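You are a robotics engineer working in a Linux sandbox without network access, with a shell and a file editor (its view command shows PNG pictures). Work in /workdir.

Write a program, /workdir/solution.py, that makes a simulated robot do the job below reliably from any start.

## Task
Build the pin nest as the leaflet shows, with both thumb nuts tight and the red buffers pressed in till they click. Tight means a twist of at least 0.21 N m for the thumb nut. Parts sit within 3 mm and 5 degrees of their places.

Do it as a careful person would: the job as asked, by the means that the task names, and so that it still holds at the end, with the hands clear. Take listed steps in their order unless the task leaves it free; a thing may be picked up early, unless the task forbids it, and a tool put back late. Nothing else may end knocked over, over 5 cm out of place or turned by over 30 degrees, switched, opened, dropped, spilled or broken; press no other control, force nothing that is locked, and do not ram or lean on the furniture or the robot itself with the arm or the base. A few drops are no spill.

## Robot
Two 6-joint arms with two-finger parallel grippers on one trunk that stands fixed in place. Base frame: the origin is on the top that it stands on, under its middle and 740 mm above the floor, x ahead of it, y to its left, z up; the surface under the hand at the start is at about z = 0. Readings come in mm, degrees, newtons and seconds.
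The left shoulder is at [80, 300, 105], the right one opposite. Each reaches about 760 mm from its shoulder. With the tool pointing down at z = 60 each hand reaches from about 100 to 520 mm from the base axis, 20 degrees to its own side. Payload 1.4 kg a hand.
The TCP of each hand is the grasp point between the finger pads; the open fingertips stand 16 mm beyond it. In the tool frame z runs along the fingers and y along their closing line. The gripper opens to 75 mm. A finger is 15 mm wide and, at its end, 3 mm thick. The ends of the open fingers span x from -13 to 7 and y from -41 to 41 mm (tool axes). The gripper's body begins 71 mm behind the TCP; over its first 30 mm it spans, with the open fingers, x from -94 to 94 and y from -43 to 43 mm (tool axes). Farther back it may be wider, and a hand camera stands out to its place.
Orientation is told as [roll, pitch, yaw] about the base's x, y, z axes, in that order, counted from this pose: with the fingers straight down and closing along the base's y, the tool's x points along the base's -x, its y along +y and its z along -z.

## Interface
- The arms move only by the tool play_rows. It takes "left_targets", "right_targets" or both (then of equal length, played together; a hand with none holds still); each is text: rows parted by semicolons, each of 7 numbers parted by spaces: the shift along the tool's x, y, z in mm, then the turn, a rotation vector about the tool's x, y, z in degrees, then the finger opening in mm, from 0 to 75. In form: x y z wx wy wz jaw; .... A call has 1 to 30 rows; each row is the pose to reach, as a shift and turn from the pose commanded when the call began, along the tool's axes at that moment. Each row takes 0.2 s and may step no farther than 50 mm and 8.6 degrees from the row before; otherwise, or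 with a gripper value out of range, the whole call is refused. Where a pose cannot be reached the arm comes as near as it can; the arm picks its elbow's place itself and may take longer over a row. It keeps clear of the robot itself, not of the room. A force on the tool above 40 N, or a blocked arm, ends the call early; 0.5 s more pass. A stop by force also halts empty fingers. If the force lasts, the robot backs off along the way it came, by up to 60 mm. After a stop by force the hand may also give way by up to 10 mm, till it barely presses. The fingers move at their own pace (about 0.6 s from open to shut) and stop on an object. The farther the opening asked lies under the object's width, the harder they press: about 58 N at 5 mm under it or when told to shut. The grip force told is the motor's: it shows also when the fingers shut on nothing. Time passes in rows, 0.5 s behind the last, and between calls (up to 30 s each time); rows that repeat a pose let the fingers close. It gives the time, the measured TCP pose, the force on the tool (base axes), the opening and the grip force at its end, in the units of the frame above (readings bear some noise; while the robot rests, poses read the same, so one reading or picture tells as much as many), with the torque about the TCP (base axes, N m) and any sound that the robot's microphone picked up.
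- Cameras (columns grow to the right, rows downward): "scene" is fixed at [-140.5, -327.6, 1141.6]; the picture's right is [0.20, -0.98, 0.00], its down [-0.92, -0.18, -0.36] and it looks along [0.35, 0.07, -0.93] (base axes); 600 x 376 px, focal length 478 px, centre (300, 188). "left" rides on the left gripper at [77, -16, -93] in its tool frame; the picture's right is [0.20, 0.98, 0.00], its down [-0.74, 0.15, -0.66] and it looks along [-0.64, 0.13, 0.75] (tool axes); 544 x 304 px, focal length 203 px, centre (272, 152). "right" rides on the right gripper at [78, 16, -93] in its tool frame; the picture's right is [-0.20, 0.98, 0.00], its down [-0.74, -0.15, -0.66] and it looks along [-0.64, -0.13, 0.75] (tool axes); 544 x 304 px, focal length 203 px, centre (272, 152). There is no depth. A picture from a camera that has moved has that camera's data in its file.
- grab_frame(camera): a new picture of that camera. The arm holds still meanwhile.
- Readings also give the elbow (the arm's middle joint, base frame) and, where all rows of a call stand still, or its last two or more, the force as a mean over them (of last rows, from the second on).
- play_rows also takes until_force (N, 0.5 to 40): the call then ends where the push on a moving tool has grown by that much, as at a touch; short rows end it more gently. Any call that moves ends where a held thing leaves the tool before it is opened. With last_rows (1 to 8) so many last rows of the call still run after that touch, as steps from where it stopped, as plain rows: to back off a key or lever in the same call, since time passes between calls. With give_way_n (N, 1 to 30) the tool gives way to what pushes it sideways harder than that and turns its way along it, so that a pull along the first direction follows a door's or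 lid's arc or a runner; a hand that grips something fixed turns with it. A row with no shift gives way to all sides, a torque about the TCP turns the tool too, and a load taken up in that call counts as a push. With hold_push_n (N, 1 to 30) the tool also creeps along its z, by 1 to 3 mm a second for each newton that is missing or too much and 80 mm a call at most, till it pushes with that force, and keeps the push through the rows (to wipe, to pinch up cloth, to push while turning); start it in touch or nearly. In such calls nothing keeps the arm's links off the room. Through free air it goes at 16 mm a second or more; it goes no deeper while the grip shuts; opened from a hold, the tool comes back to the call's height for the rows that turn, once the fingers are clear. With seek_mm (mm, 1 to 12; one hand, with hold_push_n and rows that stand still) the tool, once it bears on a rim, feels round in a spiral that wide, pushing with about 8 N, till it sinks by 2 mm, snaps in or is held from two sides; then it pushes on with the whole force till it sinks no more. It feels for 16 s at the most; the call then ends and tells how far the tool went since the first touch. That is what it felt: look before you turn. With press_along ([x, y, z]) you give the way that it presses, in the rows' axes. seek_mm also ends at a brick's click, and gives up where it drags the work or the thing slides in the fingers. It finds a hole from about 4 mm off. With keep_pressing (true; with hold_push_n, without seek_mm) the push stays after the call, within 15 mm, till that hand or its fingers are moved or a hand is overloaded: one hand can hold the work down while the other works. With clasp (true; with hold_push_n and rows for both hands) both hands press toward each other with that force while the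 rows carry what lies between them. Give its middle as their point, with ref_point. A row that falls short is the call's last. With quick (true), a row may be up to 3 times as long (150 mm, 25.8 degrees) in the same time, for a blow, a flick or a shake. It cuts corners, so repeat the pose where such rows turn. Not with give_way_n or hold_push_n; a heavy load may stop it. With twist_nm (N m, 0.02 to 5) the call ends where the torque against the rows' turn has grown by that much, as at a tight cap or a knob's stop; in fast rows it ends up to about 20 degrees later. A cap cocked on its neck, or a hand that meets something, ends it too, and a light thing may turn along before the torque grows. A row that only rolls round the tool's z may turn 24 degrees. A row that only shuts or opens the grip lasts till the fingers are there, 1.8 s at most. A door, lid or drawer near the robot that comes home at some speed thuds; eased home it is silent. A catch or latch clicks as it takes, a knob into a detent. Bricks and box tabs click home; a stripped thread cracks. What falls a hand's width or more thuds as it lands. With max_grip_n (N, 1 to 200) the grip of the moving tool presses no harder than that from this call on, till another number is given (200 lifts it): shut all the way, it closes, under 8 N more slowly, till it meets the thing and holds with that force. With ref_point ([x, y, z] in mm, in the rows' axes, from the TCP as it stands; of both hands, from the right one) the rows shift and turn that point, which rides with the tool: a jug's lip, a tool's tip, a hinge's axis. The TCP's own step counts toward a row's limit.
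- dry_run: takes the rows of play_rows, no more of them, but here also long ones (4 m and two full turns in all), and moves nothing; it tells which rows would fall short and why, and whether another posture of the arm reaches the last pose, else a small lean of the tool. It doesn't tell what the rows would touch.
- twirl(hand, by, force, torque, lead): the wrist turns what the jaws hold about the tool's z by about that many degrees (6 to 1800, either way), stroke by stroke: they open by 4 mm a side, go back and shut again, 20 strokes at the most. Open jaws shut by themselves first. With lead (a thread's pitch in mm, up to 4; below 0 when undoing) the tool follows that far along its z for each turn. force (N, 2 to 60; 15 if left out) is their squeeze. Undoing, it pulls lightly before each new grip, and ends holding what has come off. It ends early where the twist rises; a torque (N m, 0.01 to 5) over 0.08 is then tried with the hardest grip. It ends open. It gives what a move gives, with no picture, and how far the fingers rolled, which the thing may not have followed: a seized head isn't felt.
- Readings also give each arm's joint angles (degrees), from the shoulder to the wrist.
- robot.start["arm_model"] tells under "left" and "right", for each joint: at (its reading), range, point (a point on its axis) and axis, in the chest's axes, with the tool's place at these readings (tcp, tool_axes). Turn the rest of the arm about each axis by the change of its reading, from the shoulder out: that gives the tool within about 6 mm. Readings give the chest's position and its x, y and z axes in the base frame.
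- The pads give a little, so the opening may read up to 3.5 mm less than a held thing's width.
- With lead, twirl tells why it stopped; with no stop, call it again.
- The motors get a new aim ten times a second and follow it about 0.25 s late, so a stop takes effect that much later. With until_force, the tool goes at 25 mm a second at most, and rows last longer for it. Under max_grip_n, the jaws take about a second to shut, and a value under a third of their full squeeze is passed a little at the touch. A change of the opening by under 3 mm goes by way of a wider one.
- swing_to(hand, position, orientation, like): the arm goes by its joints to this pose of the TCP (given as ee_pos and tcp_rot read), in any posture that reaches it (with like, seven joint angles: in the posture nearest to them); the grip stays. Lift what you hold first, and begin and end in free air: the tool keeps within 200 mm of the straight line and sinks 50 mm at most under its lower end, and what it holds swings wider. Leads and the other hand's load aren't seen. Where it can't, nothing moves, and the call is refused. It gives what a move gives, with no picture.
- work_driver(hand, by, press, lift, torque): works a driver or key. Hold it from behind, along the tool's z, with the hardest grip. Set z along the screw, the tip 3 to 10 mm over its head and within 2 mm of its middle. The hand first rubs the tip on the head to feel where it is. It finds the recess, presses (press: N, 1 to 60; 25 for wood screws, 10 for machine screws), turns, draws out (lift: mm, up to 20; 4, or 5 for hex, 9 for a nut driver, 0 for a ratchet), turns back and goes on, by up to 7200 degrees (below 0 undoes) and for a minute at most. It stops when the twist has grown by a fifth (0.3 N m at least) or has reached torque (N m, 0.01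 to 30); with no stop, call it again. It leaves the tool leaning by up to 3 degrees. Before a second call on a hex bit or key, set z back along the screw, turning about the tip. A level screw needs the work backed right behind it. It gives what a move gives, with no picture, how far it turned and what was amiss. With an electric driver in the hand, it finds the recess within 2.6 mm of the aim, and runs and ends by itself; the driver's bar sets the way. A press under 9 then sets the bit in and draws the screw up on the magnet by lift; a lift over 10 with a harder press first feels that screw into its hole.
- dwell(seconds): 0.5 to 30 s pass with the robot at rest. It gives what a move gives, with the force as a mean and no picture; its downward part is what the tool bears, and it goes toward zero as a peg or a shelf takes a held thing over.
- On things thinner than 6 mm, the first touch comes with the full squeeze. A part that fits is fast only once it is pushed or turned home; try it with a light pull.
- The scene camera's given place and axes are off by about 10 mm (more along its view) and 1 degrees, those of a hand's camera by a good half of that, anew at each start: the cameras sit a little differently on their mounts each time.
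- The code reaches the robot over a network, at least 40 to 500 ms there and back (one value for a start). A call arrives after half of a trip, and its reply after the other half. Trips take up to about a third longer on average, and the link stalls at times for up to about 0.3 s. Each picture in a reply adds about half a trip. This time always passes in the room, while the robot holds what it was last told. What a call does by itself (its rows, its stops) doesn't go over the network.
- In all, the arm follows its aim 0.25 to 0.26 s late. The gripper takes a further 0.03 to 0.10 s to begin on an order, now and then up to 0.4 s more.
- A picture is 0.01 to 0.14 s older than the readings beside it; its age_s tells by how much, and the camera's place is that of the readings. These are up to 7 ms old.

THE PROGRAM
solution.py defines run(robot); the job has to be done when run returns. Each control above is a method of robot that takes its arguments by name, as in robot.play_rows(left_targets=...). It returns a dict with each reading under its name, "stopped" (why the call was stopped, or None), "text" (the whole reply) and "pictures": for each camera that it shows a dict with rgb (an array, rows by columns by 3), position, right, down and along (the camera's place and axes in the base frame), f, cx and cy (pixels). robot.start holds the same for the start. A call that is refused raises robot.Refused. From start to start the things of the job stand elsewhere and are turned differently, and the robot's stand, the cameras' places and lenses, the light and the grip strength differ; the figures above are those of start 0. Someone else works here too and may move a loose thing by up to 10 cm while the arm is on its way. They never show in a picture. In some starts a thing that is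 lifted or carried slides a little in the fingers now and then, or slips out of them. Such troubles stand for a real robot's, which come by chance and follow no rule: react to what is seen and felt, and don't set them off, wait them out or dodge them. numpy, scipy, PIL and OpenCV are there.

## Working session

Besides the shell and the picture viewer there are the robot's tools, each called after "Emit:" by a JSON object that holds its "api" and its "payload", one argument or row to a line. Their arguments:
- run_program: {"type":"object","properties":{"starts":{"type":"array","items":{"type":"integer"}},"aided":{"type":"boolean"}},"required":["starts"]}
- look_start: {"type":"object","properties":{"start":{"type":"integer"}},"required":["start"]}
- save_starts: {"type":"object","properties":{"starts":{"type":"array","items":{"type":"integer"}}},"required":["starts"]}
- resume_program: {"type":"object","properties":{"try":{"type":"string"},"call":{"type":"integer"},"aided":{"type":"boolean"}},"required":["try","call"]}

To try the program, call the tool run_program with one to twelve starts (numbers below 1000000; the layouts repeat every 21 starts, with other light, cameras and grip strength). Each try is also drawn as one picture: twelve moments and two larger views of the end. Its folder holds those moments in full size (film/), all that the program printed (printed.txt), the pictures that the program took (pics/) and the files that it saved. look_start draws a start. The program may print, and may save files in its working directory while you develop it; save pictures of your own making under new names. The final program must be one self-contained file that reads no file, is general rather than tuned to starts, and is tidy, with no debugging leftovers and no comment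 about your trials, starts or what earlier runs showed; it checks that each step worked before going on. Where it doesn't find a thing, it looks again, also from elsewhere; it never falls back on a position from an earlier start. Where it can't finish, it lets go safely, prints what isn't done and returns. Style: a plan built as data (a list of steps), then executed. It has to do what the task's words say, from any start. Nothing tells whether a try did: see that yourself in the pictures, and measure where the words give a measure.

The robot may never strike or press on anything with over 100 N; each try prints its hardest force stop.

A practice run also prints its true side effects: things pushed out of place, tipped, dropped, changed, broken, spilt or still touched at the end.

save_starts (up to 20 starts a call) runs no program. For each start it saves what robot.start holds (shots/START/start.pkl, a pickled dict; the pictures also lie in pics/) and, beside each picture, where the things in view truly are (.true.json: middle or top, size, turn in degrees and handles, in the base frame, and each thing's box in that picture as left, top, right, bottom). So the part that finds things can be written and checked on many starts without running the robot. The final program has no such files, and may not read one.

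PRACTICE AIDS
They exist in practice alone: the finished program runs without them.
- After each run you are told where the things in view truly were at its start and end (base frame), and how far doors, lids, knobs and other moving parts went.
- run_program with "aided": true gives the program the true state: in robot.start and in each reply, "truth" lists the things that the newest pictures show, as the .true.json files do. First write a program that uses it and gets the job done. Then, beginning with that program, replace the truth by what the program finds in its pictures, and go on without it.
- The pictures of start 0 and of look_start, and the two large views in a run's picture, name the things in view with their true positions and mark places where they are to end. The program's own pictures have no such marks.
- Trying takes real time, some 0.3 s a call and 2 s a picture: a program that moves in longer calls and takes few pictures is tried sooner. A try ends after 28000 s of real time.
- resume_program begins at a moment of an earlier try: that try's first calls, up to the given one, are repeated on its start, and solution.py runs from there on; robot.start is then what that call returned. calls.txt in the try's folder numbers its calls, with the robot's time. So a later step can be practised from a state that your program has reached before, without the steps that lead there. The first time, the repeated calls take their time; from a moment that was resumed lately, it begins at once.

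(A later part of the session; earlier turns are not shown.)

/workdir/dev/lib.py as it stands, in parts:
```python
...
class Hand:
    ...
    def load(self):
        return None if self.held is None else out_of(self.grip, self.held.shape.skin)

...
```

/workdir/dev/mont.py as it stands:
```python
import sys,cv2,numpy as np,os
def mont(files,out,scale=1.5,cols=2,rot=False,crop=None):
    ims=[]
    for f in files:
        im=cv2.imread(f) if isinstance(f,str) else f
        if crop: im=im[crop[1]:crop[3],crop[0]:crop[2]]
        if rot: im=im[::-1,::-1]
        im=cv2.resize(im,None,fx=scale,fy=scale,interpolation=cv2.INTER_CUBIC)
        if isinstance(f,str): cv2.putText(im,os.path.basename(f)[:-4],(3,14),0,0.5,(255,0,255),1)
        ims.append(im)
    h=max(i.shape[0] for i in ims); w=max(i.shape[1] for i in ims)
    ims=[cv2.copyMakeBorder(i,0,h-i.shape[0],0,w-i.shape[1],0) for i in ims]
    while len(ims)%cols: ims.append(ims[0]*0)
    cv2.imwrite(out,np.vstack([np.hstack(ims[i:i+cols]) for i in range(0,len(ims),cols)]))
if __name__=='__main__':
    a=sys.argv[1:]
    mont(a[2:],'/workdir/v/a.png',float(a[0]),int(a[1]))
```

```bash
cd /workdir && cat src/e_finding.py; cat exp/dbg.py exp/e6.py build.py dev/sum.sh dev/log.sh dev/off.py dev/t2.py
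```

```text
# ---------------------------------------------------------------- finding things

KEEPER_REST = 16.0
PLATES = {"base": BASE, "keeper": KEEPER, "holder": HOLDER}
ROUGH_VIEW_DOUBT = spread(12, 12, 8, 3, 3, 3)


class Grid:
    """Square cells over the part of the table that the hands can reach."""
    CORNER, SIZE = np.array([-120.0, -920.0]), np.array([800, 1840])

    def __init__(self, cell):
        self.cell = cell
        self.shape = tuple(self.SIZE // cell)
        self.points = self.place(np.stack(np.indices(self.shape), -1))

    def place(self, cells):
        flat = self.CORNER + np.asarray(cells) * self.cell
        return np.concatenate([flat, 0 * flat[..., :1]], -1)

    def cells(self, points):
        cells = ((points[..., :2] - self.CORNER) / self.cell + 0.5).astype(int).clip(0, np.array(self.shape) - 1)
        return cells[..., 0], cells[..., 1]

    def seen_by(self, picture, height, slant=1.7):
        """A window of cells under a picture, the tint shown for each at this height, and where one is shown."""
        span = slant * picture.eye[2]
        (x0, x1), (y0, y1) = self.cells(picture.eye + [[-span], [span]])
        window = np.s_[x0:x1 + 1, y0:y1 + 1]
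        points = (self.points + height * UP)[window]
        pixels = picture.project(points).clip(-10, 1000)
        return window, sample(picture.tint, pixels), picture.shows(pixels) & (length((points - picture.eye)[..., :2]) < span)


COARSE, FINE = Grid(5), Grid(2)


def plate_guess(view, shape):
    """Where a plate's footprint best matches what is not wood in one view."""
    rest = KEEPER_REST * (shape is KEEPER)
    window, tint, shown = COARSE.seen_by(view, rest + shape.height / 2)
    likeness = (-0.8 - tint[..., 0]).clip(0, 0.5) * 2 if shape is KEEPER else unlike_wood(tint) * (tint[..., 0] > -1)
    evidence = np.zeros(COARSE.shape, np.float32)
    evidence[window] = shown * (2 * likeness - 1)
    patch = np.stack(np.indices((61, 61)) - 30, -1) * COARSE.cell
    best = (0, None)
    for yaw in range(-90, 90, 6):
        depth = shape.section.distance(*np.moveaxis(patch @ rot_z(yaw)[:2, :2], -1, 0))
        inner, outer = depth < -2, (depth > 5) & (depth < 20)
        match = cv2.filter2D(evidence, -1, (inner / inner.sum() - outer / outer.sum()) / 2, borderType=cv2.BORDER_CONSTANT)
        if match.max() > best[0]:
            best = match.max(), pose(COARSE.place(np.unravel_index(match.argmax(), match.shape)) + rest * UP, rot_z(yaw))
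    return best


def spot_plate(view, shape):
    """Find a plate in a view whose camera pose is only roughly known."""
    match, guess = plate_guess(view, shape)
    if match < 0.5:
        return None
    doubt = view.doubt_at(guess[:3, 3], ROUGH_VIEW_DOUBT) + spread(10, 10, 1, 0.1, 0.1, 5)
    fit = fit_outline([view], shape, guess, doubt, (10, 8, 6, 4, 3, 2, 2))
    return fit if fit.score > 0.62 and fit.seen > 0.5 else None


def find_keeper(views, others):
    """Look for the keeper wherever it has come to lie, level or not."""
    guesses = sorted(((*plate_guess(view, KEEPER), view) for view in views), key=lambda guess: -guess[0])[:3]
    tips = [np.eye(3), rot_x(11), rot_x(-11), rot_y(16), rot_y(-16)]
    fits = []
    for (match, guess, view), height, tip in itertools.product(guesses, (2, 18, 36, 58), tips):
        if match > 0.3:
            place = view.eye + (guess[:3, 3] - view.eye) * (view.eye[2] - height) / (view.eye[2] - KEEPER_REST)
            start = pose(place, guess[:3, :3] @ tip)
            fits.append(fit_outline([view], KEEPER, start, spread(10, 10, 10, 8, 8, 5), (10, 8, 6, 4, 3, 2, 2), others))
    best = max(fits, key=lambda fit: fit.score * min(fit.seen, 0.5), default=None)
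    if best is None or best.score < 0.55:
        return []
    place = fit_outline(near_views(views, best.pose[:3, 3], 4), KEEPER, best.pose, spread(4, 4, 4, 3, 3, 2), others=others).pose
    return [Thing("keeper", KEEPER, place)]


def turned_like(place, other, period):
    """The same pose of a symmetric plate, taken at the turn nearest to another one."""
    turn = heading(other[:, 0]) - heading(place[:, 0])
    return place @ pose(axes=rot_z(period * round(turn / period)))


def find_plates(views):
    """The plates that the views show, and the sightings that agree on them."""
    plates, sightings = {}, []
    for kind, shape in PLATES.items():
        fits = [(view, fit) for view in views if (fit := spot_plate(view, shape))]
        if not fits:
            continue
        groups = [[pair for pair in fits if length((pair[1].pose - fit.pose)[:3, 3]) < 70] for _, fit in fits]
        group = max(groups, key=lambda group: sum(fit.score - 0.5 for _, fit in group))
        plates[kind] = Thing(kind, shape, max((fit for _, fit in group), key=lambda fit: fit.score * fit.seen).pose)
        for view, fit in group:
            place = turned_like(fit.pose, plates[kind].pose, 90 if shape is HOLDER else 180)
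            sightings.append(view.sighting(plates[kind], fit._replace(pose=place)))
    return plates, sightings


def sightings_of(things, views, others, slack):
    """Sightings of known things in views whose poses are good to about `slack` times the usual doubt."""
    found = []
    for view, thing in itertools.product(views, things):
        rest = [other for other in others if other is not thing]
        if length(thing.place - view.eye) > 700 or view.outline(thing.shape, thing.pose, rest)[3] < 0.35:
            continue
        reaches = (6, 4, 3, 2, 2) if slack > 1 else (3, 2, 2)
        fit = fit_outline([view], thing.shape, thing.pose, view.doubt_at(thing.place) * (2 * slack) ** 2, reaches, rest)
        if fit.score > 0.55:
            found.append(view.sighting(thing, fit))
    return found


def resting(shape, lean):
    """The pose of a part that leans by this much, touches the table and has its middle over the origin."""
    centred = pose(axes=rot_y(lean)) @ pose((0, 0, -shape.height / 2))
    return raised(centred, -out_of(centred, shape.skin)[:, 2].min())


def ramp(values, none, full):
    return np.clip((values - none) / (full - none), 0, 1)


Kind = namedtuple("Kind", "shape colour colour_heights leans")
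KINDS = {
    "brass pin": Kind(PIN, lambda t: ramp(t[..., 0], 1.3, 1.7) * ramp(t[..., 1], -0.12, -0.05),
                      (30, 40, 50), (0, 99)),
    "steel pin": Kind(PIN, lambda t: ramp(t[..., 0], 0.95, 0.65) * ramp(t[..., 0], -0.7, -0.3),
                      (45, 58, 68), (0, 99)),
    "sleeve": Kind(SLEEVE, lambda t: ramp(t[..., 0], 0.8, 0.5) * ramp(t[..., 2], -0.5, -0.1),
                   (12,), (0, 90)),
    "nut": Kind(NUT, lambda t: ramp(t[..., 0], 0.9, 0.6) * ramp(t[..., 2], 0.1, -0.25),
                (14,), (0, 180, 90)),
    "buffer": Kind(BUFFER, lambda t: ramp(t[..., 0], 0.8, 1.2) * ramp(t[..., 1], -0.12, -0.25),
                   (20, 26), (0, 94, 180)),
}


def robot_parts():
    feet = [pose(arm_foot(side) * [1, 1, 0]) for side in SIDES.values()]
    return ([Thing("mounting plate", MOUNTING_PLATE, foot) for foot in feet]
            + [Thing("arm", ARM_FOOT, foot) for foot in feet] + [Thing("mast", MAST, pose())])


def floor_under(points, things):
    """Height of the table, or of a plate among the things, under each point."""
    floor = np.zeros(points.shape[:-1])
    for thing in things:
        if thing.shape in (BASE, HOLDER, MOUNTING_PLATE, KEEPER):
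            x, y, _ = np.moveaxis(into(thing.pose, points), -1, 0)
            on_it = thing.shape.footprint.distance(x, y) < 0
            floor[on_it] = np.maximum(floor[on_it], thing.place[2] + thing.shape.height)
    return floor


def fused(views, feature, heights):
    """Mean over the views of a feature of the tint that they show for each cell, and how many show it."""
    total, count = np.zeros(FINE.shape), np.zeros(FINE.shape)
    for view in views:
        window, tint, shown = FINE.seen_by(view, heights)
        total[window] += feature(tint) * shown
        count[window] += shown
    return total / np.maximum(count, 1), count


def blurred(cells, radius):
    return cv2.GaussianBlur(cells.astype(np.float32), (0, 0), radius / FINE.cell)


def near_views(views, point, most=7):
    inside = [view for view in views if np.all(np.abs(view.project(point) - view.centre) < view.centre + 40)]
    return sorted(inside, key=lambda view: length(view.eye - point) + 200 * (not view.shows(view.project(point))))[:most]


def upper_mean(scores):
    """Mean of the better part of the scores along the first axis, as some views may be blocked."""
    ranked = -np.sort(-scores, 0)
    weights = np.isfinite(ranked) * np.exp(-np.arange(len(ranked)) / 3).reshape(-1, *[1] * (ranked.ndim - 1))
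    return np.nansum(ranked * weights, 0) / (weights.sum(0) + 0.1)


def sweep(views, shape, rests, points, most):
    """The best poses of a shape, tried in each of its resting poses at each of the points."""
    scores, postures = np.zeros(len(points)), np.zeros(len(points), int)
    tiles = points[:, :2] // 80 @ [1000, 1]
    for tile in np.unique(tiles):
        members = np.flatnonzero(tiles == tile)
        centre = points[members].mean(0)
        chosen = near_views(views, centre, 7 if len(rests) == 1 else 4)
        if chosen:
            tried = upper_mean(np.array([[view.shifted_scores(shape, pose(centre) @ rest, points[members] - centre)
                                          for rest in rests] for view in chosen]))
            scores[members], postures[members] = tried.max(0), tried.argmax(0)
    found = []
    while len(found) < most and scores.max(initial=0) > 0.25:
        best = scores.argmax()
        found.append(pose(points[best]) @ rests[postures[best]])
        scores[length(points - points[best]) < 0.7 * shape.radius] = 0
    return found


def resting_doubt(place, shift):
    """Covariance for a part that rests on something and may be `shift` off."""
    if abs(place[2, 2]) > 0.95:
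        return spread(shift, shift, 0.7, 0.3, 0.3, 0.3)
    return spread(shift, shift, 2.5, 4, 4, 8)


def colour_match(view, kind, place):
    """How much of the part's surface has its colour in a view."""
    shape = kind.shape
    radii = 0.7 * np.interp(kind.colour_heights, shape.profile[:, 1], shape.profile[:, 0])
    spots = np.vstack([ring_points((0, 0, z), radius, 9)[:, :3] for z, radius in zip(kind.colour_heights, radii)])
    pixels = view.project(out_of(place, spots))
    shown = view.shows(pixels)
    return kind.colour(sample(view.tint, pixels[None])[0])[shown].mean() if shown.any() else 0.0


def wood_around(view, shape, place):
    """How much of the ground round a part is bare table in a view."""
    pixels = view.project(ring_points(out_of(place, shape.height / 2 * UP) * [1, 1, 0], shape.radius + 8, 6)[:, :3])
    return np.mean(1 - unlike_wood(sample(view.tint, pixels[None])))


def judge(views, kind, place, others):
    """How surely the views show a part at this pose, from 0 to 1."""
    on_table = floor_under(place[:3, 3][None], others)[0] == 0
    scores = [np.nan]
    for view in views:
        fit = fit_outline([view], kind.shape, place, view.doubt_at(place[:3, 3]), (2, 2), others)
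        if fit.seen > 0.45:
            ground = ramp(wood_around(view, kind.shape, place), -0.25, 0.25) if on_table else 0.9
            scores.append(fit.score * ground * ramp(colour_match(view, kind, fit.pose), 0.05, 0.6))
    return float(upper_mean(np.array(scores)))


def find_parts(views, wanted, known, region=True):
    """Look for loose parts in the views: `wanted` tells how many of each kind, `known` what else is there."""
    floor = floor_under(FINE.points, known)
    foreign, count = fused(views, unlike_wood, 12)
    in_reach = np.min([length(FINE.points - arm_foot(side)) for side in SIDES.values()], 0) < 640
    vacant = region & in_reach & (count > 0) & ((blurred(foreign, 20) < 0.7) | (floor > 0))
    vacant[::2, ::2] = vacant[1::2, 1::2] = False
    found = []
    for turn, (name, kind) in itertools.product(range(3), KINDS.items()):
        number = wanted[name] - sum(thing.kind == name for thing in found)
        if number <= 0 or turn >= len(kind.leans):
            continue
        others, on_its_side = [*known, *found], kind.leans[turn] % 180 > 0
        rests = [pose(axes=rot_z(yaw)) @ resting(kind.shape, kind.leans[turn]) for yaw in range(0, 360, 12 if on_its_side else 360)]
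        heights = [kind.shape.radius] if on_its_side else kind.colour_heights
        coloured = blurred(np.mean([fused(views, kind.colour, floor[..., None] + z)[0] for z in heights], 0), 4)
        cells = vacant & (coloured > (0.45 if on_its_side else 0.25))
        points = FINE.points[cells] + floor[cells, None] * UP
        for other in others:
            points = points[other.distance(points + 9 * UP) > 0.45 * kind.shape.radius]
        candidates = []
        for guess in sweep(views, kind.shape, rests, points, number + 10):
            chosen = near_views(views, guess[:3, 3])
            place = fit_outline(chosen, kind.shape, guess, resting_doubt(guess, 3), (3, 3, 2, 2), others).pose
            candidates.append((judge(chosen, kind, place, others), Thing(name, kind.shape, place)))
        for sureness, thing in sorted(candidates, key=lambda candidate: -candidate[0]):
            if number and sureness > 0.55 and all(other.distance(thing.middle) > 4 for other in found):
                found.append(thing)
                number -= 1
    return found
import pickle,time,os,io,sys,traceback
np.set_printoptions(precision=2,suppress=True,linewidth=190)
TRACE=[0];T0=time.time()
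def clock(): return 'real %.0f'%(time.time()-T0)
def trace(tag,view,shape,fit,guess,others):
    TRACE[0]+=1
    print('   #%d %s score %.2f seen %.2f moved'%(TRACE[0],tag,fit.score,fit.seen),step_between(guess,fit.pose))
    im=cv2.resize(np.ascontiguousarray(view.rgb[...,::-1]),None,fx=2,fy=2,interpolation=cv2.INTER_CUBIC)
    for u in view.outline(shape,fit.pose,others)[1]: cv2.circle(im,tuple(np.round(u*2+.5).astype(int).tolist()),1,(0,255,0),-1)
    cv2.imwrite('t%03d_%s.jpg'%(TRACE[0],tag),im)
class Spy:
    def __init__(s,robot,n=0): s.r,s.n,s.start,s.Refused,s.truth,s.log=robot,n,robot.start,robot.Refused,None,[]
    def __getattr__(s,name):
        f=getattr(s.r,name)
        def g(**k):
            r=f(**k);s.n+=1;s.last=r
            if name=='grab_frame': s.truth=r.get('truth');s.log=s.log[-2:]+[s.truth or []]
            if 'heard' in r['text']: print('   HEARD',r['text'].partition('heard:')[2].strip(),'call',s.n)
            return r
        return g
NAMES={'brass pin':'brass datum','steel pin':'steel nest','sleeve':'sleeve','nut':'thumb nut','buffer':'push-in buffer','keeper':'keeper plate'}
def truths(w): return {(t['name'],*t['centre']):t for l in w.robot.log for t in l}.values()
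def compare(w):
    for kind,name in NAMES.items():
        for t in truths(w):
            if name in t['name']:
                ours=min(w.scene.named(kind),key=lambda o:length(o.middle-t['centre']),default=None)
                d=999 if ours is None else length(ours.middle-t['centre'])
                if d>9 or t['tilt']>5: print('   truth',kind,t['centre'],'tilt',t['tilt'],'ours',None if ours is None else (ours.middle.round(),round(lean_of(ours.pose))))
def shapes(): return {k:v for k,v in globals().items() if isinstance(v,(Turned,Plate))}
def save(w,name):
    ids={id(v):k for k,v in shapes().items()};ids[id(w.robot)]='robot'
    class P(pickle.Pickler):
        def persistent_id(s,o):
            if isinstance(o,View): return ('view',id(o),o.model,o.joints,o.error,o.camera)
            if isinstance(o,Sighting): return ('tuple','Sighting',*o)
            if isinstance(o,type) and o.__name__ in globals() and globals()[o.__name__] is o: return ('class',o.__name__)
            return ids.get(id(o))
    with open(name,'wb') as f: pickle.dump(w.robot.n,f);P(f).dump(w)
class SeatShim:
    def __new__(c,kind,spot,*r): return next(s for s in SEATS if s.kind==kind and np.allclose(s.spot,spot))
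def restore(robot,name):
    views={}
    class U(pickle.Unpickler):
        def persistent_load(s,k):
            if k=='robot': return spy
            if isinstance(k,str): return globals()[k]
            if k[0]=='class': return SeatShim if k[1]=='Seat' else globals()[k[1]]
            if k[0]=='tuple': return globals()[k[1]](*k[2:])
            if k[1] not in views:
                v=views[k[1]]=View.__new__(View);v.model,v.joints,v.error,v.camera=k[2:]
            return views[k[1]]
    with open(name if name[0]=='/' else '/workdir/runs/'+name,'rb') as f:
        spy=Spy(robot,pickle.load(f));w=U(f).load()
    for o,d in [(w,dict(hand=w.hands[0])),(w.scene,dict(fitted={},setbacks=0)),*[(h,dict(heard='')) for h in w.hands],*[(t,dict(misses=0,fastened=False)) for t in w.scene.things]]:
        for k,v in d.items(): o.__dict__.setdefault(k,v)
    return w
def dump(tag,w,views,point):
    n='d%04d_%s'%(w.robot.n,tag);save(w,n+'.pkl')
    with open(n+'.views','wb') as f: pickle.dump((point,[(v.rgb,v.focal,v.model.side,v.joints,v.camera,v.free) for v in views],list(truths(w))),f)
def finish(w):
    try: carry_out(w)
    except Exception: print(traceback.format_exc());save(w,'crash.pkl');return
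    left=pending(w.scene);w.withdraw(left[0].seat if left else None);print('LEFT',[s.name for s in left],clock())
def begin(robot):
    w=Workshop(Spy(robot));w.look_round();save(w,'s0.pkl')
    for t in w.scene.things[5:]: print(t.kind,t.middle.round(),round(lean_of(t.pose)),end='; ')
    print('missing',dict(w.scene.missing()));return w
def run(robot): finish(begin(robot))
import glob,sys
src=''.join(open(f).read() for f in sorted(glob.glob('/workdir/src/[a-z]_*.py')))
open('/workdir/dev/lib.py','w').write(src)
if sys.argv[1:]==['final']:
    open('/workdir/solution.py','w').write(''.join(l for l in src.splitlines(True) if not l.rstrip().endswith('#D')))
elif len(sys.argv)>1:
    open('/workdir/solution.py','w').write(src+''.join('\n\n'+open(f).read() for f in sys.argv[1:]))
#!/bin/bash
for r in "$@"; do echo "#### $r"; grep -v -E "^   (trim|settle|#|off by|width|grip|foot from|landed|lowered|nut height|stroke|twist|check|eased)|^$" /workdir/runs/$r/printed.txt | sed -E 's/([0-9]\.[0-9])[0-9]{3,}(e-[0-9]+)?/\1/g' | cut -c1-150; done
#!/bin/bash
grep -v -E "^   (trim|settle|#.*base)" /workdir/runs/$1/printed.txt | cut -c1-${2:-140} | sed 's/ joints allow a turn.*//'
import sys,time
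exec(open('/workdir/dev/lib.py').read());exec(open('/workdir/exp/dbg.py').read())
class R: start=None;Refused=Exception
def get(name): return restore(R,name)
def get_views(w,name):
    point,raw,*truth=pickle.load(open('/workdir/runs/'+name+'.views','rb'));views=[]
    for rgb,f,side,joints,camera,free in raw:
        v=View({'rgb':rgb,'f':f},[h for h in w.hands if h.side==side][0].model,joints,75);v.camera,v.free=camera,free;views.append(v)
    return point,views,truth[0] if truth else []
exec(open('/workdir/dev/off.py').read())
from collections import Counter
def why(hand,scene,tool,jaw,rise,ignore):
    if tool[2, 2] > -0.5 or length(tool[:3, 3] - arm_foot(hand.side)) > 680: return 'far'
    path = [hand.model.joints(raised(tool, height)) for height in (0, rise)]
    if min(map(joint_room, path))<3: return 'nan' if np.isnan(path).any() else 'limit%d'%np.argmin(np.min(np.minimum(path-JOINT_MIN,JOINT_MAX-path),0))
    points = hand.points(path[0], jaw)
    if points[:, 2].min() < 1: return 'table'
    pts=np.vstack([points + height * UP for height in np.arange(0, rise + 1, 12)])
    if scene.clearance(pts, ignore)<1:
        h=scene.clutter[FINE.cells(pts)]
        return 'clutter' if np.min(np.where(h>0,pts[:,2]-h,25))<1 else 'thing'
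    return 'ok'
ims=[]
for name in ('030_start16/x0375.pkl','030_start25/x0258.pkl'):
    w=get(name);sc=w.scene;t=sc.loose('steel pin')[0];print(t.middle,t.pose[:3,2])
    for h in w.hands:
        print(h.name,Counter(why(h,sc,p@inverse(g),45,58,[t]) for _,g in grips_for(PIN,t.pose) for p in spun(PIN,t.pose)))
    im=cv2.applyColorMap(np.uint8(sc.clutter.clip(0,255)),cv2.COLORMAP_JET);im[sc.clutter==0]=255;im[~sc.surveyed]=128
    for o in sc.things: im[o.distance(FINE.points+o.middle[2]*UP*(o.shape.height<100)+UP)<0]=(0,160,0) if o is not t else (0,0,255)
    ims.append(im[::-1,::-1])
cv2.imwrite('/workdir/v/a.png',np.vstack(ims))
w=get('030_start16/x0171.pkl');h=w.hand;print(h.name,h.reading,joints_for(h.side,h.command),h.tool,yaw_of(h.tool),tool_at(h.side,h.reading)[:3,3])
```

```bash
cd /workdir && ls runs | tail -40; ls start0/pics shots | head -60; python3 dev/t2.py
```

```text
003_start7
004_start7
005_start16
005_start5
006_start21
006_start22
006_start23
006_start24
007_start16
008_start16
009_start16
010_start16
011_start16
012_start16
013_start16
014_start16
015_start16
015_start5
016_start5
017_start1
017_start2
018_start1
019_start1
020_start1
021_start1
021_start5
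022_start5
023_start1
024_start1
025_start1
026_start1
027_start1
028_start1
029_start1
030_start16
030_start25
031_start16
shots:
0
1
10
11
12
13
14
15
16
17
18
19
2
20
3
4
5
6
7
8
9

start0/pics:
000_left.json
000_left.png
000_right.json
000_right.png
000_scene.json
000_scene.png
[476.02 285.37  12.58] [-0.78 -0.61 -0.15]
left Counter({'far': 84, 'limit5': 33, 'table': 22, 'nan': 16, 'limit3': 13})
right Counter({'far': 168})
[454.58  12.77  15.46] [ 0.07  0.99 -0.14]
left Counter({'far': 84, 'nan': 39, 'table': 21, 'limit5': 17, 'clutter': 5, 'limit3': 2})
right Counter({'far': 84, 'nan': 54, 'limit5': 20, 'table': 9, 'clutter': 1})
left [ 60.09 -21.98 139.79  67.21 105.95  34.85] [ 58.52 -18.75 141.97  63.92 104.18  35.73] [[ -0.9    0.37   0.24 129.18]
 [  0.41   0.9    0.16 200.46]
 [ -0.16   0.24  -0.96  51.92]
 [  0.     0.     0.     1.  ]] -22.12818335719186 [132.93 216.38  51.86]
```

View /workdir/start0/pics/000_scene.png

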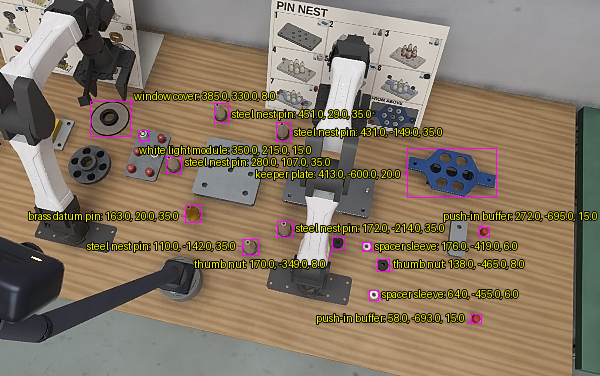

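View /workdir/v/a.png

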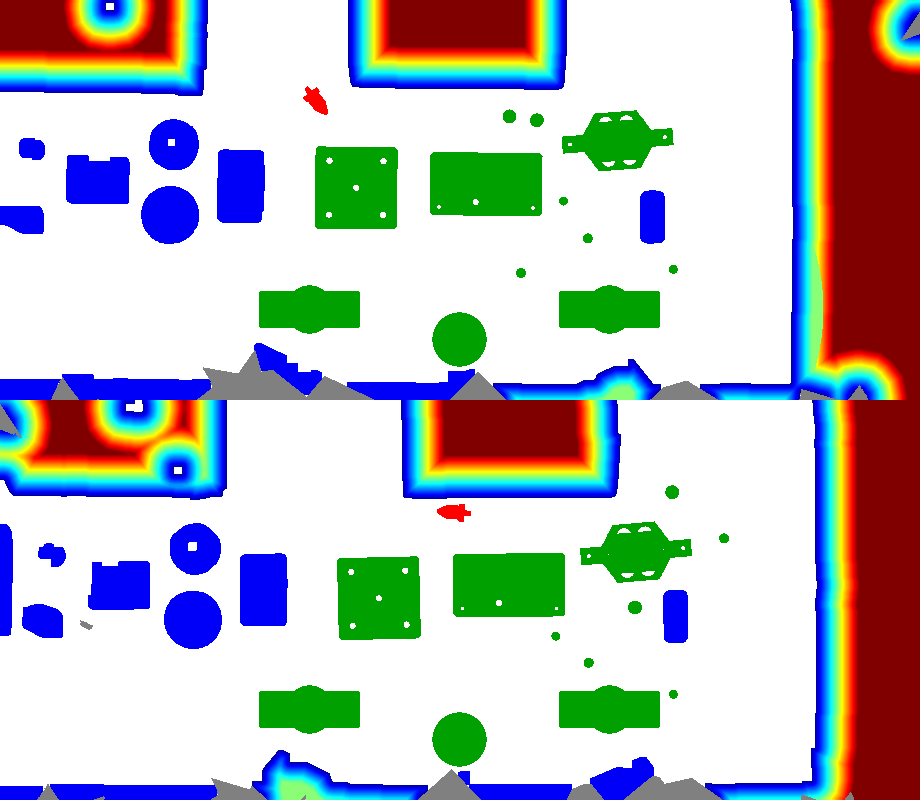

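```bash
cd /workdir && dev/sum.sh 030_start16 | head -120
```

```text
#### 030_start16
base [311. -54.   9.] 0; keeper [ 397. -316.   20.] 0; holder [303. 207.   9.] 0; stud [ 310. -148.   33.] 0; stud [311.  42.  33.] 0; plate rest [ 39
== brass pin in the middle hole  t 82.5 call 52 real 162
   chose 15.0 right [103.46  22.36  36.39] lean 0.2 tilt 5.1
== steel pin 1 in its hole  t 142.5 call 72 real 247
   chose 17.4 right [167.54  17.33  36.22] lean 0.0 tilt 10.0
== steel pin 2 in its hole  t 175.3 call 94 real 311
   chose 27.2 left [443.11  86.76  35.02] lean 0.0 tilt 19.9
== steel pin 3 in its hole  t 215.8 call 120 real 386
   chose 24.4 left [429.21 250.03  34.89] lean 0.0 tilt 20.0
steel pin 3 in its hole: the steel pin is not where it was
== steel pin 3 in its hole upset t 221.8 call 122 real 397
   searched [425.8  252.73 101.81] 3 missing {}
   truth steel pin [471.0, 291.0, 16.0] tilt 99 ours (array([476., 285.,  13.]), 99)
   truth steel pin [440.0, 191.0, 16.0] tilt 99 ours (array([443., 186.,  16.]), 98)
== steel pin 3 in its hole  t 236.3 call 133 real 417
   chose 27.5 left [304.49 325.87  35.7 ] lean 0.0 tilt 20.0
== steel pin 4 in its hole  t 275.6 call 157 real 484
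   chose 34.2 left [129.   207.87  36.21] lean 0.1 tilt 19.9
steel pin 4 in its hole: the steel pin is not in the fingers as it was
== steel pin 4 in its hole upset t 295.0 call 171 real 508
   relay 0 38.4 [174.94  23.98  52.63]
steel pin 4 in its hole: the steel pin is not where it was
== steel pin 4 in its hole upset t 315.4 call 182 real 543
   searched [165.35  26.45 117.61] 3 missing {'buffer': 1}
   swept; missing {}
   truth steel pin [126.0, -2.0, 16.0] tilt 99 ours (array([126.,  -5.,  15.]), 99)
   truth steel pin [471.0, 291.0, 16.0] tilt 99 ours (array([476., 285.,  13.]), 99)
   truth steel pin [440.0, 191.0, 16.0] tilt 99 ours (array([443., 186.,  16.]), 98)
== steel pin 4 in its hole  t 378.8 call 219 real 615
   chose 108.6 right [126.42  -4.94  14.93] lean 98.6 tilt 122.6
steel pin 4 in its hole: the right hand finds no clear way
== steel pin 4 in its hole upset t 396.8 call 229 real 636
   relay 99 79.0 [ 241.65 -524.58   18.92]
steel pin 4 in its hole: the right hand finds no clear way
== steel pin 4 in its hole upset t 429.9 call 242 real 670
steel pin 4 in its hole: the right hand finds no clear way
== steel pin 4 in its hole upset t 434.4 call 247 real 674
   searched [112.7   -8.6  112.74] 2 missing {}
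   truth steel pin [234.0, -525.0, 16.0] tilt 99 ours (array([ 233., -530.,   18.]), 100)
   truth steel pin [471.0, 291.0, 16.0] tilt 99 ours (array([476., 285.,  13.]), 99)
   truth steel pin [440.0, 191.0, 16.0] tilt 99 ours (array([443., 186.,  16.]), 98)
== steel pin 4 in its hole  t 443.9 call 255 real 683
   chose 73.4 right [ 232.59 -529.55   17.67] lean 100.1 tilt 100.1
   swung to 81.9 lean 99.9 [ 2.46  0.43 47.48]
   swung to 48.4 lean 66.4 [ 2.44  0.23 46.25]
   swung to 39.1 lean 57.2 [ 2.13  0.33 46.28]
== steel pin 5 in its hole  t 510.6 call 295 real 750
   chose 178.0 left [442.87 186.39  15.58] lean 98.3 tilt 110.3
   swung to 105.2 lean 124.6 [ 0.36 -0.15 41.75]
   swung to 96.4 lean 114.8 [-1.36 -0.44 40.94]
   swung to 89.1 lean 107.5 [-2.78 -0.46 40.91]
   relay 99 77.0 [162.27   1.87  24.42]
   chose 69.4 right [150.71   3.66  15.64] lean 100.1 tilt 100.1
   swung to 71.5 lean 89.7 [ 2.68  0.28 46.3 ]
   swung to 54.3 lean 72.4 [ 2.03  0.27 45.82]
   swung to 43.9 lean 62.3 [ 1.76  0.21 45.71]
== steel pin 6 in its hole  t 640.7 call 375 real 872
steel pin 6 in its hole: no steel pin is in sight and in reach
== steel pin 6 in its hole upset t 640.7 call 375 real 872
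   searched [271.2  -78.67 103.41] 3 missing {}
   truth steel pin [471.0, 291.0, 16.0] tilt 99 ours (array([476., 285.,  13.]), 99)
== steel pin 6 in its hole  t 655.8 call 386 real 884
steel pin 6 in its hole: no steel pin is in sight and in reach
== steel pin 6 in its hole upset t 655.8 call 386 real 884
   searched [270.79 -80.97 112.71] 3 missing {}
   truth steel pin [471.0, 291.0, 16.0] tilt 99 ours (array([476., 285.,  13.]), 99)
== steel pin 6 in its hole  t 671.4 call 397 real 896
steel pin 6 in its hole: no steel pin is in sight and in reach
== steel pin 6 in its hole upset t 671.4 call 397 real 896
   searched [268.77 -83.27 113.26] 3 missing {}
   truth steel pin [471.0, 291.0, 16.0] tilt 99 ours (array([476., 285.,  13.]), 99)
== steel pin 6 in its hole  t 687.1 call 408 real 910
steel pin 6 in its hole: no steel pin is in sight and in reach
== steel pin 6 in its hole upset t 687.1 call 408 real 910
   searched [268.14 -85.04 113.3 ] 3 missing {}
   truth steel pin [471.0, 291.0, 16.0] tilt 99 ours (array([476., 285.,  13.]), 99)
== steel pin 6 in its hole  t 702.8 call 419 real 925
steel pin 6 in its hole: no steel pin is in sight and in reach
== steel pin 6 in its hole upset t 702.8 call 419 real 925
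   searched [267.76 -86.58 114.02] 3 missing {}
   truth steel pin [471.0, 291.0, 16.0] tilt 99 ours (array([476., 285.,  13.]), 99)
== steel pin 6 in its hole  t 718.3 call 430 real 939
steel pin 6 in its hole: no steel pin is in sight and in reach
== steel pin 6 in its hole upset t 718.3 call 430 real 940
   searched [267.31 -88.15 113.15] 3 missing {}
   truth steel pin [471.0, 291.0, 16.0] tilt 99 ours (array([476., 285.,  13.]), 99)
== steel pin 6 in its hole  t 733.9 call 441 real 954
steel pin 6 in its hole: no steel pin is in sight and in reach
== steel pin 6 in its hole upset t 733.9 call 441 real 954
   searched [268.12 -89.86 113.76] 3 missing {}
   truth steel pin [471.0, 291.0, 16.0] tilt 99 ours (array([476., 285.,  13.]), 99)
== steel pin 6 in its hole  t 749.5 call 452 real 971
steel pin 6 in its hole: no steel pin is in sight and in reach
== steel pin 6 in its hole upset t 749.5 call 452 real 971
   searched [267.54 -91.91 113.52] 3 missing {}
   truth steel pin [471.0, 291.0, 16.0] tilt 99 ours (array([476., 285.,  13.]), 99)
== steel pin 6 in its hole  t 765.1 call 463 real 985
steel pin 6 in its hole: no steel pin is in sight and in reach
LEFT ['steel pin 6 in its hole', 'sleeve 1 on its stud', 'sleeve 2 on its stud', 'keeper over the pins', 'thumb nut 1 on its stud', 'thumb nut 1 tight
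```

```bash
cd /workdir && dev/log.sh 030_start16 | sed -n 1,75p; sed -n 90,124p runs/030_start16/calls.txt | cut -c1-200; python3 - <<'E'
import json
for t in json.load(open('/workdir/shots/16/pics/000_scene.true.json')) if True else []:
    print(t if isinstance(t,str) else (t.get('name'),t.get('centre')))
E
```

```text
   check keeper [ 397.14 -316.33   19.95] 6 0.96 [-0.01  0.02 -0.03]
base [311. -54.   9.] 0; keeper [ 397. -316.   20.] 0; holder [303. 207.   9.] 0; stud [ 310. -148.   33.] 0; stud [311.  42.  33.] 0; plate

== brass pin in the middle hole  t 82.5 call 52 real 162
   chose 15.041784699958857 right [103.46  22.36  36.39] lean 0.259206016352873 tilt 5.1872469263377474e-17
   #1 part score 0.71 seen 1.00 moved [ 2.88 -1.64  0.25 -0.05 -0.23 -0.01]
   #2 part score 0.76 seen 1.00 moved [-2.72 -0.55 -0.28 -0.1   0.08  0.03]
   off by [ 0.15 -0.45  0.23]
   width 26.8 53.9
   #3 held score 0.74 seen 0.66 moved [-0.07 -1.02 -0.04 -0.16  0.2   0.  ]
   grip [-0.15 -0.62 43.72] -0.8508744086222082
   #4 held score 0.85 seen 0.64 moved [-0.26  0.04  1.    0.09 -0.66 -0.  ]
   foot from entry [ 4.13 -3.76 60.26] [-0.55  0.44]
   #6 held score 0.74 seen 0.64 moved [ 0.09  0.14 -0.21  0.13  0.16  0.01]
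   foot from entry [-2.22  3.23  7.09] [ 0.12 -0.18]
   landed [-1.47 -1.07 -9.98]
   #8 held score 0.80 seen 0.64 moved [ 0.14 -0.15 -0.32 -0.07  0.16 -0.  ]
   foot from entry [ -0.4   -0.2  -10.56] [1.39 2.18]
   lowered [ 0.86  1.41 -0.1 ] [5.0, 5.3, 3.1] 
   #11 seated score 0.79 seen 1.00 moved [-0.15 -0.05  0.48 -0.02  0.05  0.  ]

== steel pin 1 in its hole  t 142.5 call 72 real 247
   chose 17.494064785173908 right [167.54  17.33  36.22] lean 0.07614773296592263 tilt 10.0
   #12 part score 0.72 seen 1.00 moved [ 0.41 -1.15  0.99 -0.01  0.06 -0.  ]
   #13 part score 0.69 seen 1.00 moved [-0.53 -0.61 -0.53  0.04 -0.06  0.  ]
   off by [-0.42 -1.31 -0.74]
   width 26.8 54.0
   #14 held score 0.67 seen 0.68 moved [ 0.08 -1.    0.   -0.3  -0.03  0.02]
   grip [ 5.03 -0.4  42.41] 8.784845607037798
   #15 held score 0.76 seen 0.66 moved [ 0.27  0.71  0.52  1.12 -0.62 -0.01]
   foot from entry [ 2.01 -1.89 60.62] [-0.59 -0.75]
   #17 held score 0.77 seen 0.67 moved [-0.49 -0.07  0.04 -0.01  0.31 -0.03]
   foot from entry [-0.59  5.05  7.02] [ 0.21 -0.25]
   landed [-1.6  -1.62 -9.55]
   #19 held score 0.66 seen 0.67 moved [ 0.21 -0.17  0.03 -0.15 -0.16  0.04]
   foot from entry [-0.32 -1.16 -8.78] [1.18 2.65]
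   lowered [-0.3  -0.96  1.31] [4.1, 5.0, 4.3] 
   #22 seated score 0.72 seen 1.00 moved [-0.28 -0.37  2.36  0.42 -0.12  0.  ]

== steel pin 2 in its hole  t 175.3 call 94 real 311
   chose 27.28927781072847 left [443.11  86.76  35.02] lean 0.09092191321559423 tilt 19.999999999999996
   #23 part score 0.65 seen 1.00 moved [ 1.8   2.42  0.28 -0.   -0.07  0.01]
   #24 part score 0.69 seen 1.00 moved [-0.72 -3.94 -0.08 -0.16  0.   -0.09]
   off by [-0.89 -0.16 -0.94]
   width 26.8 53.8
   #25 held score 0.66 seen 0.72 moved [ 0.73 -0.5  -0.22 -0.24  0.44  0.12]
   grip [10.99  0.74 41.69] 19.689587153751397
   #26 held score 0.80 seen 0.73 moved [-0.65 -0.14 -1.34 -0.54  2.94  0.23]
   foot from entry [-4.66 -0.11 60.75] [3.59 0.13]
   #28 held score 0.56 seen 0.73 moved [ 0.23  0.03 -0.11 -0.01  0.14  0.01]
   foot from entry [3.18 2.98 3.07] [ 0.23 -0.29]
   landed [ 0.65  0.82 -6.53]
   #30 held score 0.52 seen 0.74 moved [ 0.47 -2.19 -0.11 -1.81 -0.7   0.6 ]
   foot from entry [ 1.06 -2.09 -7.14] [0.89 1.38]
   lowered [ 0.53 -2.25  0.19] [1.0, -1.0, 5.1] 
   #33 seated score 0.66 seen 0.63 moved [ 0.04 -0.29  0.71 -0.1   0.08 -0.  ]

== steel pin 3 in its hole  t 215.8 call 120 real 386
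   chose 24.475277479978228 left [429.21 250.03  34.89] lean 0.03924866937680121 tilt 20.0
   #34 part score 0.12 seen 1.00 moved [ 1.93 -0.2   0.16 -0.01  0.   -0.  ]
steel pin 3 in its hole: the steel pin is not where it was

== steel pin 3 in its hole upset t 221.8 call 122 real 397
   check steel pin [429.21 250.03  34.89] 3 0.00 [ 0.13 -0.17  0.03]
   check steel pin [442.87 186.39  15.58] 3 0.71 [ 1.24 -1.01 -2.07]
   searched [425.8  252.73 101.81] 3 missing {}
   truth steel pin [471.0, 291.0, 16.0] tilt 99 ours (array([476., 285.,  13.]), 99)
   truth steel pin [440.0, 191.0, 16.0] tilt 99 ours (array([443., 186.,  16.]), 98)

== steel pin 3 in its hole  t 236.3 call 133 real 417
   chose 27.593804619172698 left [304.49 325.87  35.7 ] lean 0.061432557701251896 tilt 20.0
   #35 part score 0.63 seen 1.00 moved [-0.76 -2.93 -0.13  0.09  0.06 -0.  ]
   #36 part score 0.66 seen 1.00 moved [ 1.03  2.07 -0.43 -0.13 -0.25  0.01]
   off by [ 1.02  0.1  -0.67]
   width 26.8 53.8
90 170.5 s grab_frame
91 172.4 s play_rows
92 173.3 s play_rows
93 175.3 s play_rows
94 175.3 s grab_frame
95 181.9 s play_rows
96 185.6 s play_rows
97 185.7 s grab_frame
98 187.7 s play_rows
99 189.1 s play_rows
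100 189.1 s grab_frame
101 190.6 s play_rows
102 191.8 s play_rows
103 193.7 s play_rows
104 194.9 s play_rows
105 195.9 s play_rows
106 195.9 s grab_frame
107 199.5 s play_rows
108 199.5 s grab_frame
109 201.8 s play_rows
110 203.0 s play_rows
111 204.3 s play_rows
112 204.4 s grab_frame
113 205.8 s play_rows
114 207.0 s play_rows
115 211.0 s play_rows
116 211.0 s grab_frame
117 212.9 s play_rows
118 213.8 s play_rows
119 215.8 s play_rows
120 215.8 s grab_frame
121 221.8 s play_rows
122 221.8 s grab_frame
123 222.9 s play_rows
124 224.2 s play_rows
time_s
things
```

```bash
cd /workdir && python3 - <<'E'
import json
for s in (16,):
  for t in json.load(open('/workdir/shots/%d/pics/000_scene.true.json'%s))['things']:
    if 'pin' in t['name']: print(t['name'],t.get('centre'),t.get('tilt'))
E
head -2 runs/030_start16/printed.txt | cut -c1-900; ls runs/030_start16/film runs/030_start16/pics | head -40; sed -n 1,54p runs/030_start16/calls.txt | tr '\n' ';'
```

```text
brass datum pin [102.0, 24.0, 35.0] 0
steel nest pin [441.0, 91.0, 35.0] 0
steel nest pin [126.0, 210.0, 35.0] 0
steel nest pin [166.0, 20.0, 35.0] 0
steel nest pin [426.0, 255.0, 35.0] 0
steel nest pin [300.0, 329.0, 35.0] 0
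steel nest pin [440.0, 191.0, 16.0] 99
pin holder [300.0, 210.0, 9.0] 0
   check keeper [ 397.14 -316.33   19.95] 6 0.96 [-0.01  0.02 -0.03]
base [311. -54.   9.] 0; keeper [ 397. -316.   20.] 0; holder [303. 207.   9.] 0; stud [ 310. -148.   33.] 0; stud [311.  42.  33.] 0; plate rest [ 397. -316.    7.] 0; brass pin [103.  22.  36.] 0; steel pin [168.  17.  36.] 0; steel pin [429. 250.  35.] 0; steel pin [129. 208.  36.] 0; steel pin [304. 326.  36.] 0; steel pin [443.  87.  35.] 0; sleeve [ 202. -256.    7.] 0; sleeve [ 133. -123.    7.] 0; nut [ 446. -100.    7.] 0; nut [ 438. -155.    7.] 0; buffer [ 275. -203.   15.] 0; buffer [ 140. -428.   15.] 0; steel pin [443. 186.  16.] 98; missing {}
runs/030_start16/film:
00_0s.png
01_27s.png
02_61s.png
03_117s.png
04_150s.png
05_186s.png
06_249s.png
07_313s.png
08_390s.png
09_494s.png
10_641s.png
11_770s.png

runs/030_start16/pics:
000_left.json
000_left.png
000_right.json
000_right.png
000_scene.json
000_scene.png
005_left.json
005_left.png
007_left.json
007_left.png
009_left.json
009_left.png
012_left.json
012_left.png
014_left.json
014_left.png
017_left.json
017_left.png
019_left.json
019_left.png
022_left.json
022_left.png
024_left.json
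024_left.png
027_left.json
1 1.8 s play_rows;2 3.5 s play_rows;3 9.1 s play_rows;4 9.2 s grab_frame;5 11.4 s play_rows;6 11.4 s grab_frame;7 13.6 s play_rows;8 13.7 s grab_frame;9 15.9 s play_rows;10 15.9 s grab_frame;11 17.9 s play_rows;12 18.0 s grab_frame;13 21.8 s play_rows;14 21.8 s grab_frame;15 24.4 s play_rows;16 24.5 s grab_frame;17 27.1 s play_rows;18 27.2 s grab_frame;19 30.8 s play_rows;20 30.8 s grab_frame;21 33.0 s play_rows;22 33.1 s grab_frame;23 35.3 s play_rows;24 35.3 s grab_frame;25 37.5 s play_rows;26 37.6 s grab_frame;27 42.8 s play_rows;28 48.6 s play_rows;29 48.7 s grab_frame;30 50.9 s play_rows;31 50.9 s grab_frame;32 53.1 s play_rows;33 53.2 s grab_frame;34 55.4 s play_rows;35 55.4 s grab_frame;36 57.4 s play_rows;37 57.5 s grab_frame;38 61.3 s play_rows;39 61.3 s grab_frame;40 63.9 s play_rows;41 64.0 s grab_frame;42 66.6 s play_rows;43 66.6 s grab_frame;44 70.4 s play_rows;45 70.4 s grab_frame;46 72.6 s play_rows;47 72.7 s grab_frame;48 74.9 s play_rows;49 74.9 s grab_frame;50 77.1 s play_rows;51 77.2 s grab_frame;52 82.5 s play_rows;53 116.7 s play_rows;54 116.7 s grab_frame;
```

```bash
cd /workdir/runs/030_start16 && python3 /workdir/dev/mont.py 0.6 2 t023_part.jpg t025_held.jpg t026_held.jpg t034_part.jpg
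```

```text
(no output)
```

View /workdir/v/a.png

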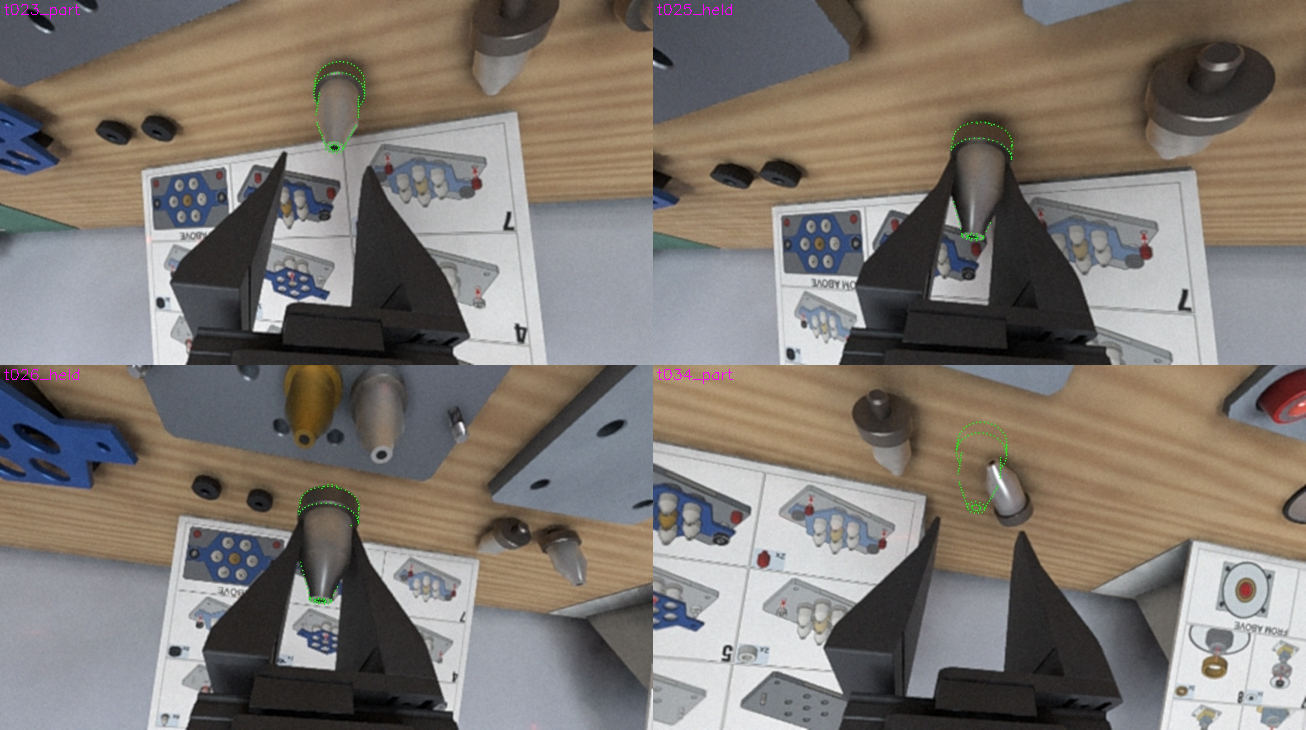

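```bash
cd /workdir && cat exp/e13.py; head -c 2500 runs/031_start16/printed.txt; python3 - <<'E'
import json,glob
for s in (4,16,0):
  for t in json.load(open('/workdir/shots/%d/pics/000_scene.true.json'%s))['things']:
    if not any(k in t['name'] for k in('pin','sleeve','nut','buffer')) or 'holder' in t['name']: print(s,{k:v for k,v in t.items() if k!='box'})
E
```

```text
def run(robot):
    h=Hand(robot,'left')
    def dry(tool):
        st=step_between(pose(),inverse(h.command)@tool)
        return robot.dry_run(left_targets=' '.join('%.2f'%v for v in (*st,45)))
    for r,yaw,tilt in ((110,-54,20),(130,-54,20),(90,-54,0),(110,-54,0),(130,-54,0),(110,-144,0),(90,-144,0),(250,-54,0)):
        t=tool_pose(arm_foot(1)*[1,1,0]+rot_z(-54)@[r,0,0]+43*UP,yaw,tilt)
        a=dry(t);print(r,yaw,tilt,joints_for(1,t).round(),a['text'],[k for k in a])
110 -54 20 [ 54. -50. 152.  58.  90.  -0.] left hand would fall short: row 1 (row 1: the arm would meet the robot's body; short by 102.0 mm and 21.0 degrees; no clear posture reaches the last pose from here) ['stopped', 'text', 'left hand would fall short', 'truth', 'pictures']
130 -54 20 [ 54. -44. 150.  54.  90.   0.] left hand would fall short: row 1 (row 1: the arm would meet the robot's body; short by 90.0 mm and 19.0 degrees; no clear posture reaches the last pose from here; it does with the tool turned by [29.0, -4.0, 7.0] degrees about the base axes) ['stopped', 'text', 'left hand would fall short', 'truth', 'pictures']
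90 -54 0 [ 54. -30. 145.  65.  90.   0.] left hand would fall short: row 1 (row 1: the arm would meet the robot's body; short by 87.0 mm and 16.0 degrees; no clear posture reaches the last pose from here) ['stopped', 'text', 'left hand would fall short', 'truth', 'pictures']
110 -54 0 [ 54. -25. 143.  62.  90.   0.] left hand would fall short: row 1 (row 1: the arm would meet the robot's body; short by 75.0 mm and 14.0 degrees; no clear posture reaches the last pose from here; it does with the tool turned by [30.0, -5.0, 0.0] degrees about the base axes) ['stopped', 'text', 'left hand would fall short', 'truth', 'pictures']
130 -54 0 [ 54. -20. 140.  60.  90.   0.] left hand would fall short: row 1 (row 1: the arm would meet the robot's body; short by 58.0 mm and 11.0 degrees; no clear posture reaches the last pose from here; it does with the tool turned by [12.0, 9.0, 0.0] degrees about the base axes) ['stopped', 'text', 'left hand would fall short', 'truth', 'pictures']
110 -144 0 [ 76. -35. 147.  67.  90. -68.] left hand would fall short: row 1 (row 1: the arm would meet the robot's body; short by 43.0 mm and 21.0 degrees; no clear posture reaches the last pose from here) ['stopped', 'text', 'left hand would fall short', 'truth', 'pictures']
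90 -144 0 [ 80. -40. 149.  71.  90. -64.] left hand would fall short: row 1 (row 1: the arm would meet the robot's body; short by 64.0 mm and 30.0 degrees; no clear posture reaches the last pose from here) ['stopped', 'text', 'left hand would fall short', 'truth', 'pictures']
250 -54 0 [ 54.   8. 115.  57.  90.   0.] every row is in reach ['stopped', 'text', 'every row is in reach', 'truth', 'pictures']
4 {'name': 'keeper plate', 'centre': [375.0, -353.0, 20.0], 'size': [222.0, 116.0, 8.0], 'yaw': -85.0, 'tilt': 0, 'foot_top_z': [16.0, 24.0]}
4 {'name': 'red light module', 'centre': [350.0, 365.0, 15.0], 'size': [20.0, 20.0, 22.0], 'yaw': -90.0, 'tilt': 0, 'foot_top_z': [4.0, 27.0]}
4 {'name': 'plate rest', 'centre': [375.0, -353.0, 8.0], 'size': [110.0, 80.0, 16.0], 'yaw': -85.0, 'tilt': 0, 'foot_top_z': [0.0, 16.0]}
4 {'name': 'white light module', 'centre': [300.0, 365.0, 15.0], 'size': [20.0, 20.0, 22.0], 'yaw': -90.0, 'tilt': 0, 'foot_top_z': [4.0, 27.0]}
16 {'name': 'keeper plate', 'centre': [399.0, -312.0, 20.0], 'size': [222.0, 116.0, 8.0], 'yaw': -85.0, 'tilt': 0, 'foot_top_z': [16.0, 24.0]}
16 {'name': 'plate rest', 'centre': [399.0, -312.0, 8.0], 'size': [110.0, 80.0, 16.0], 'yaw': -85.0, 'tilt': 0, 'foot_top_z': [0.0, 16.0]}
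16 {'name': 'red light module', 'centre': [350.0, 415.0, 15.0], 'size': [20.0, 20.0, 22.0], 'yaw': -90.0, 'tilt': 0, 'foot_top_z': [4.0, 27.0]}
16 {'name': 'pin holder', 'centre': [300.0, 210.0, 9.0], 'size': [164.0, 164.0, 18.0], 'yaw': -90.0, 'tilt': 0, 'foot_top_z': [0.0, 18.0]}
0 {'name': 'keeper plate', 'centre': [413.0, -600.0, 20.0], 'size': [222.0, 116.0, 8.0], 'yaw': -92.0, 'tilt': 0, 'foot_top_z': [16.0, 24.0]}
0 {'name': 'window cover', 'centre': [385.0, 330.0, 8.0], 'size': [108.0, 108.0, 15.0], 'yaw': -90.0, 'tilt': 0, 'foot_top_z': [0.0, 15.0]}
0 {'name': 'white light module', 'centre': [350.0, 215.0, 15.0], 'size': [20.0, 20.0, 22.0], 'yaw': -90.0, 'tilt': 0, 'foot_top_z': [4.0, 27.0]}
```

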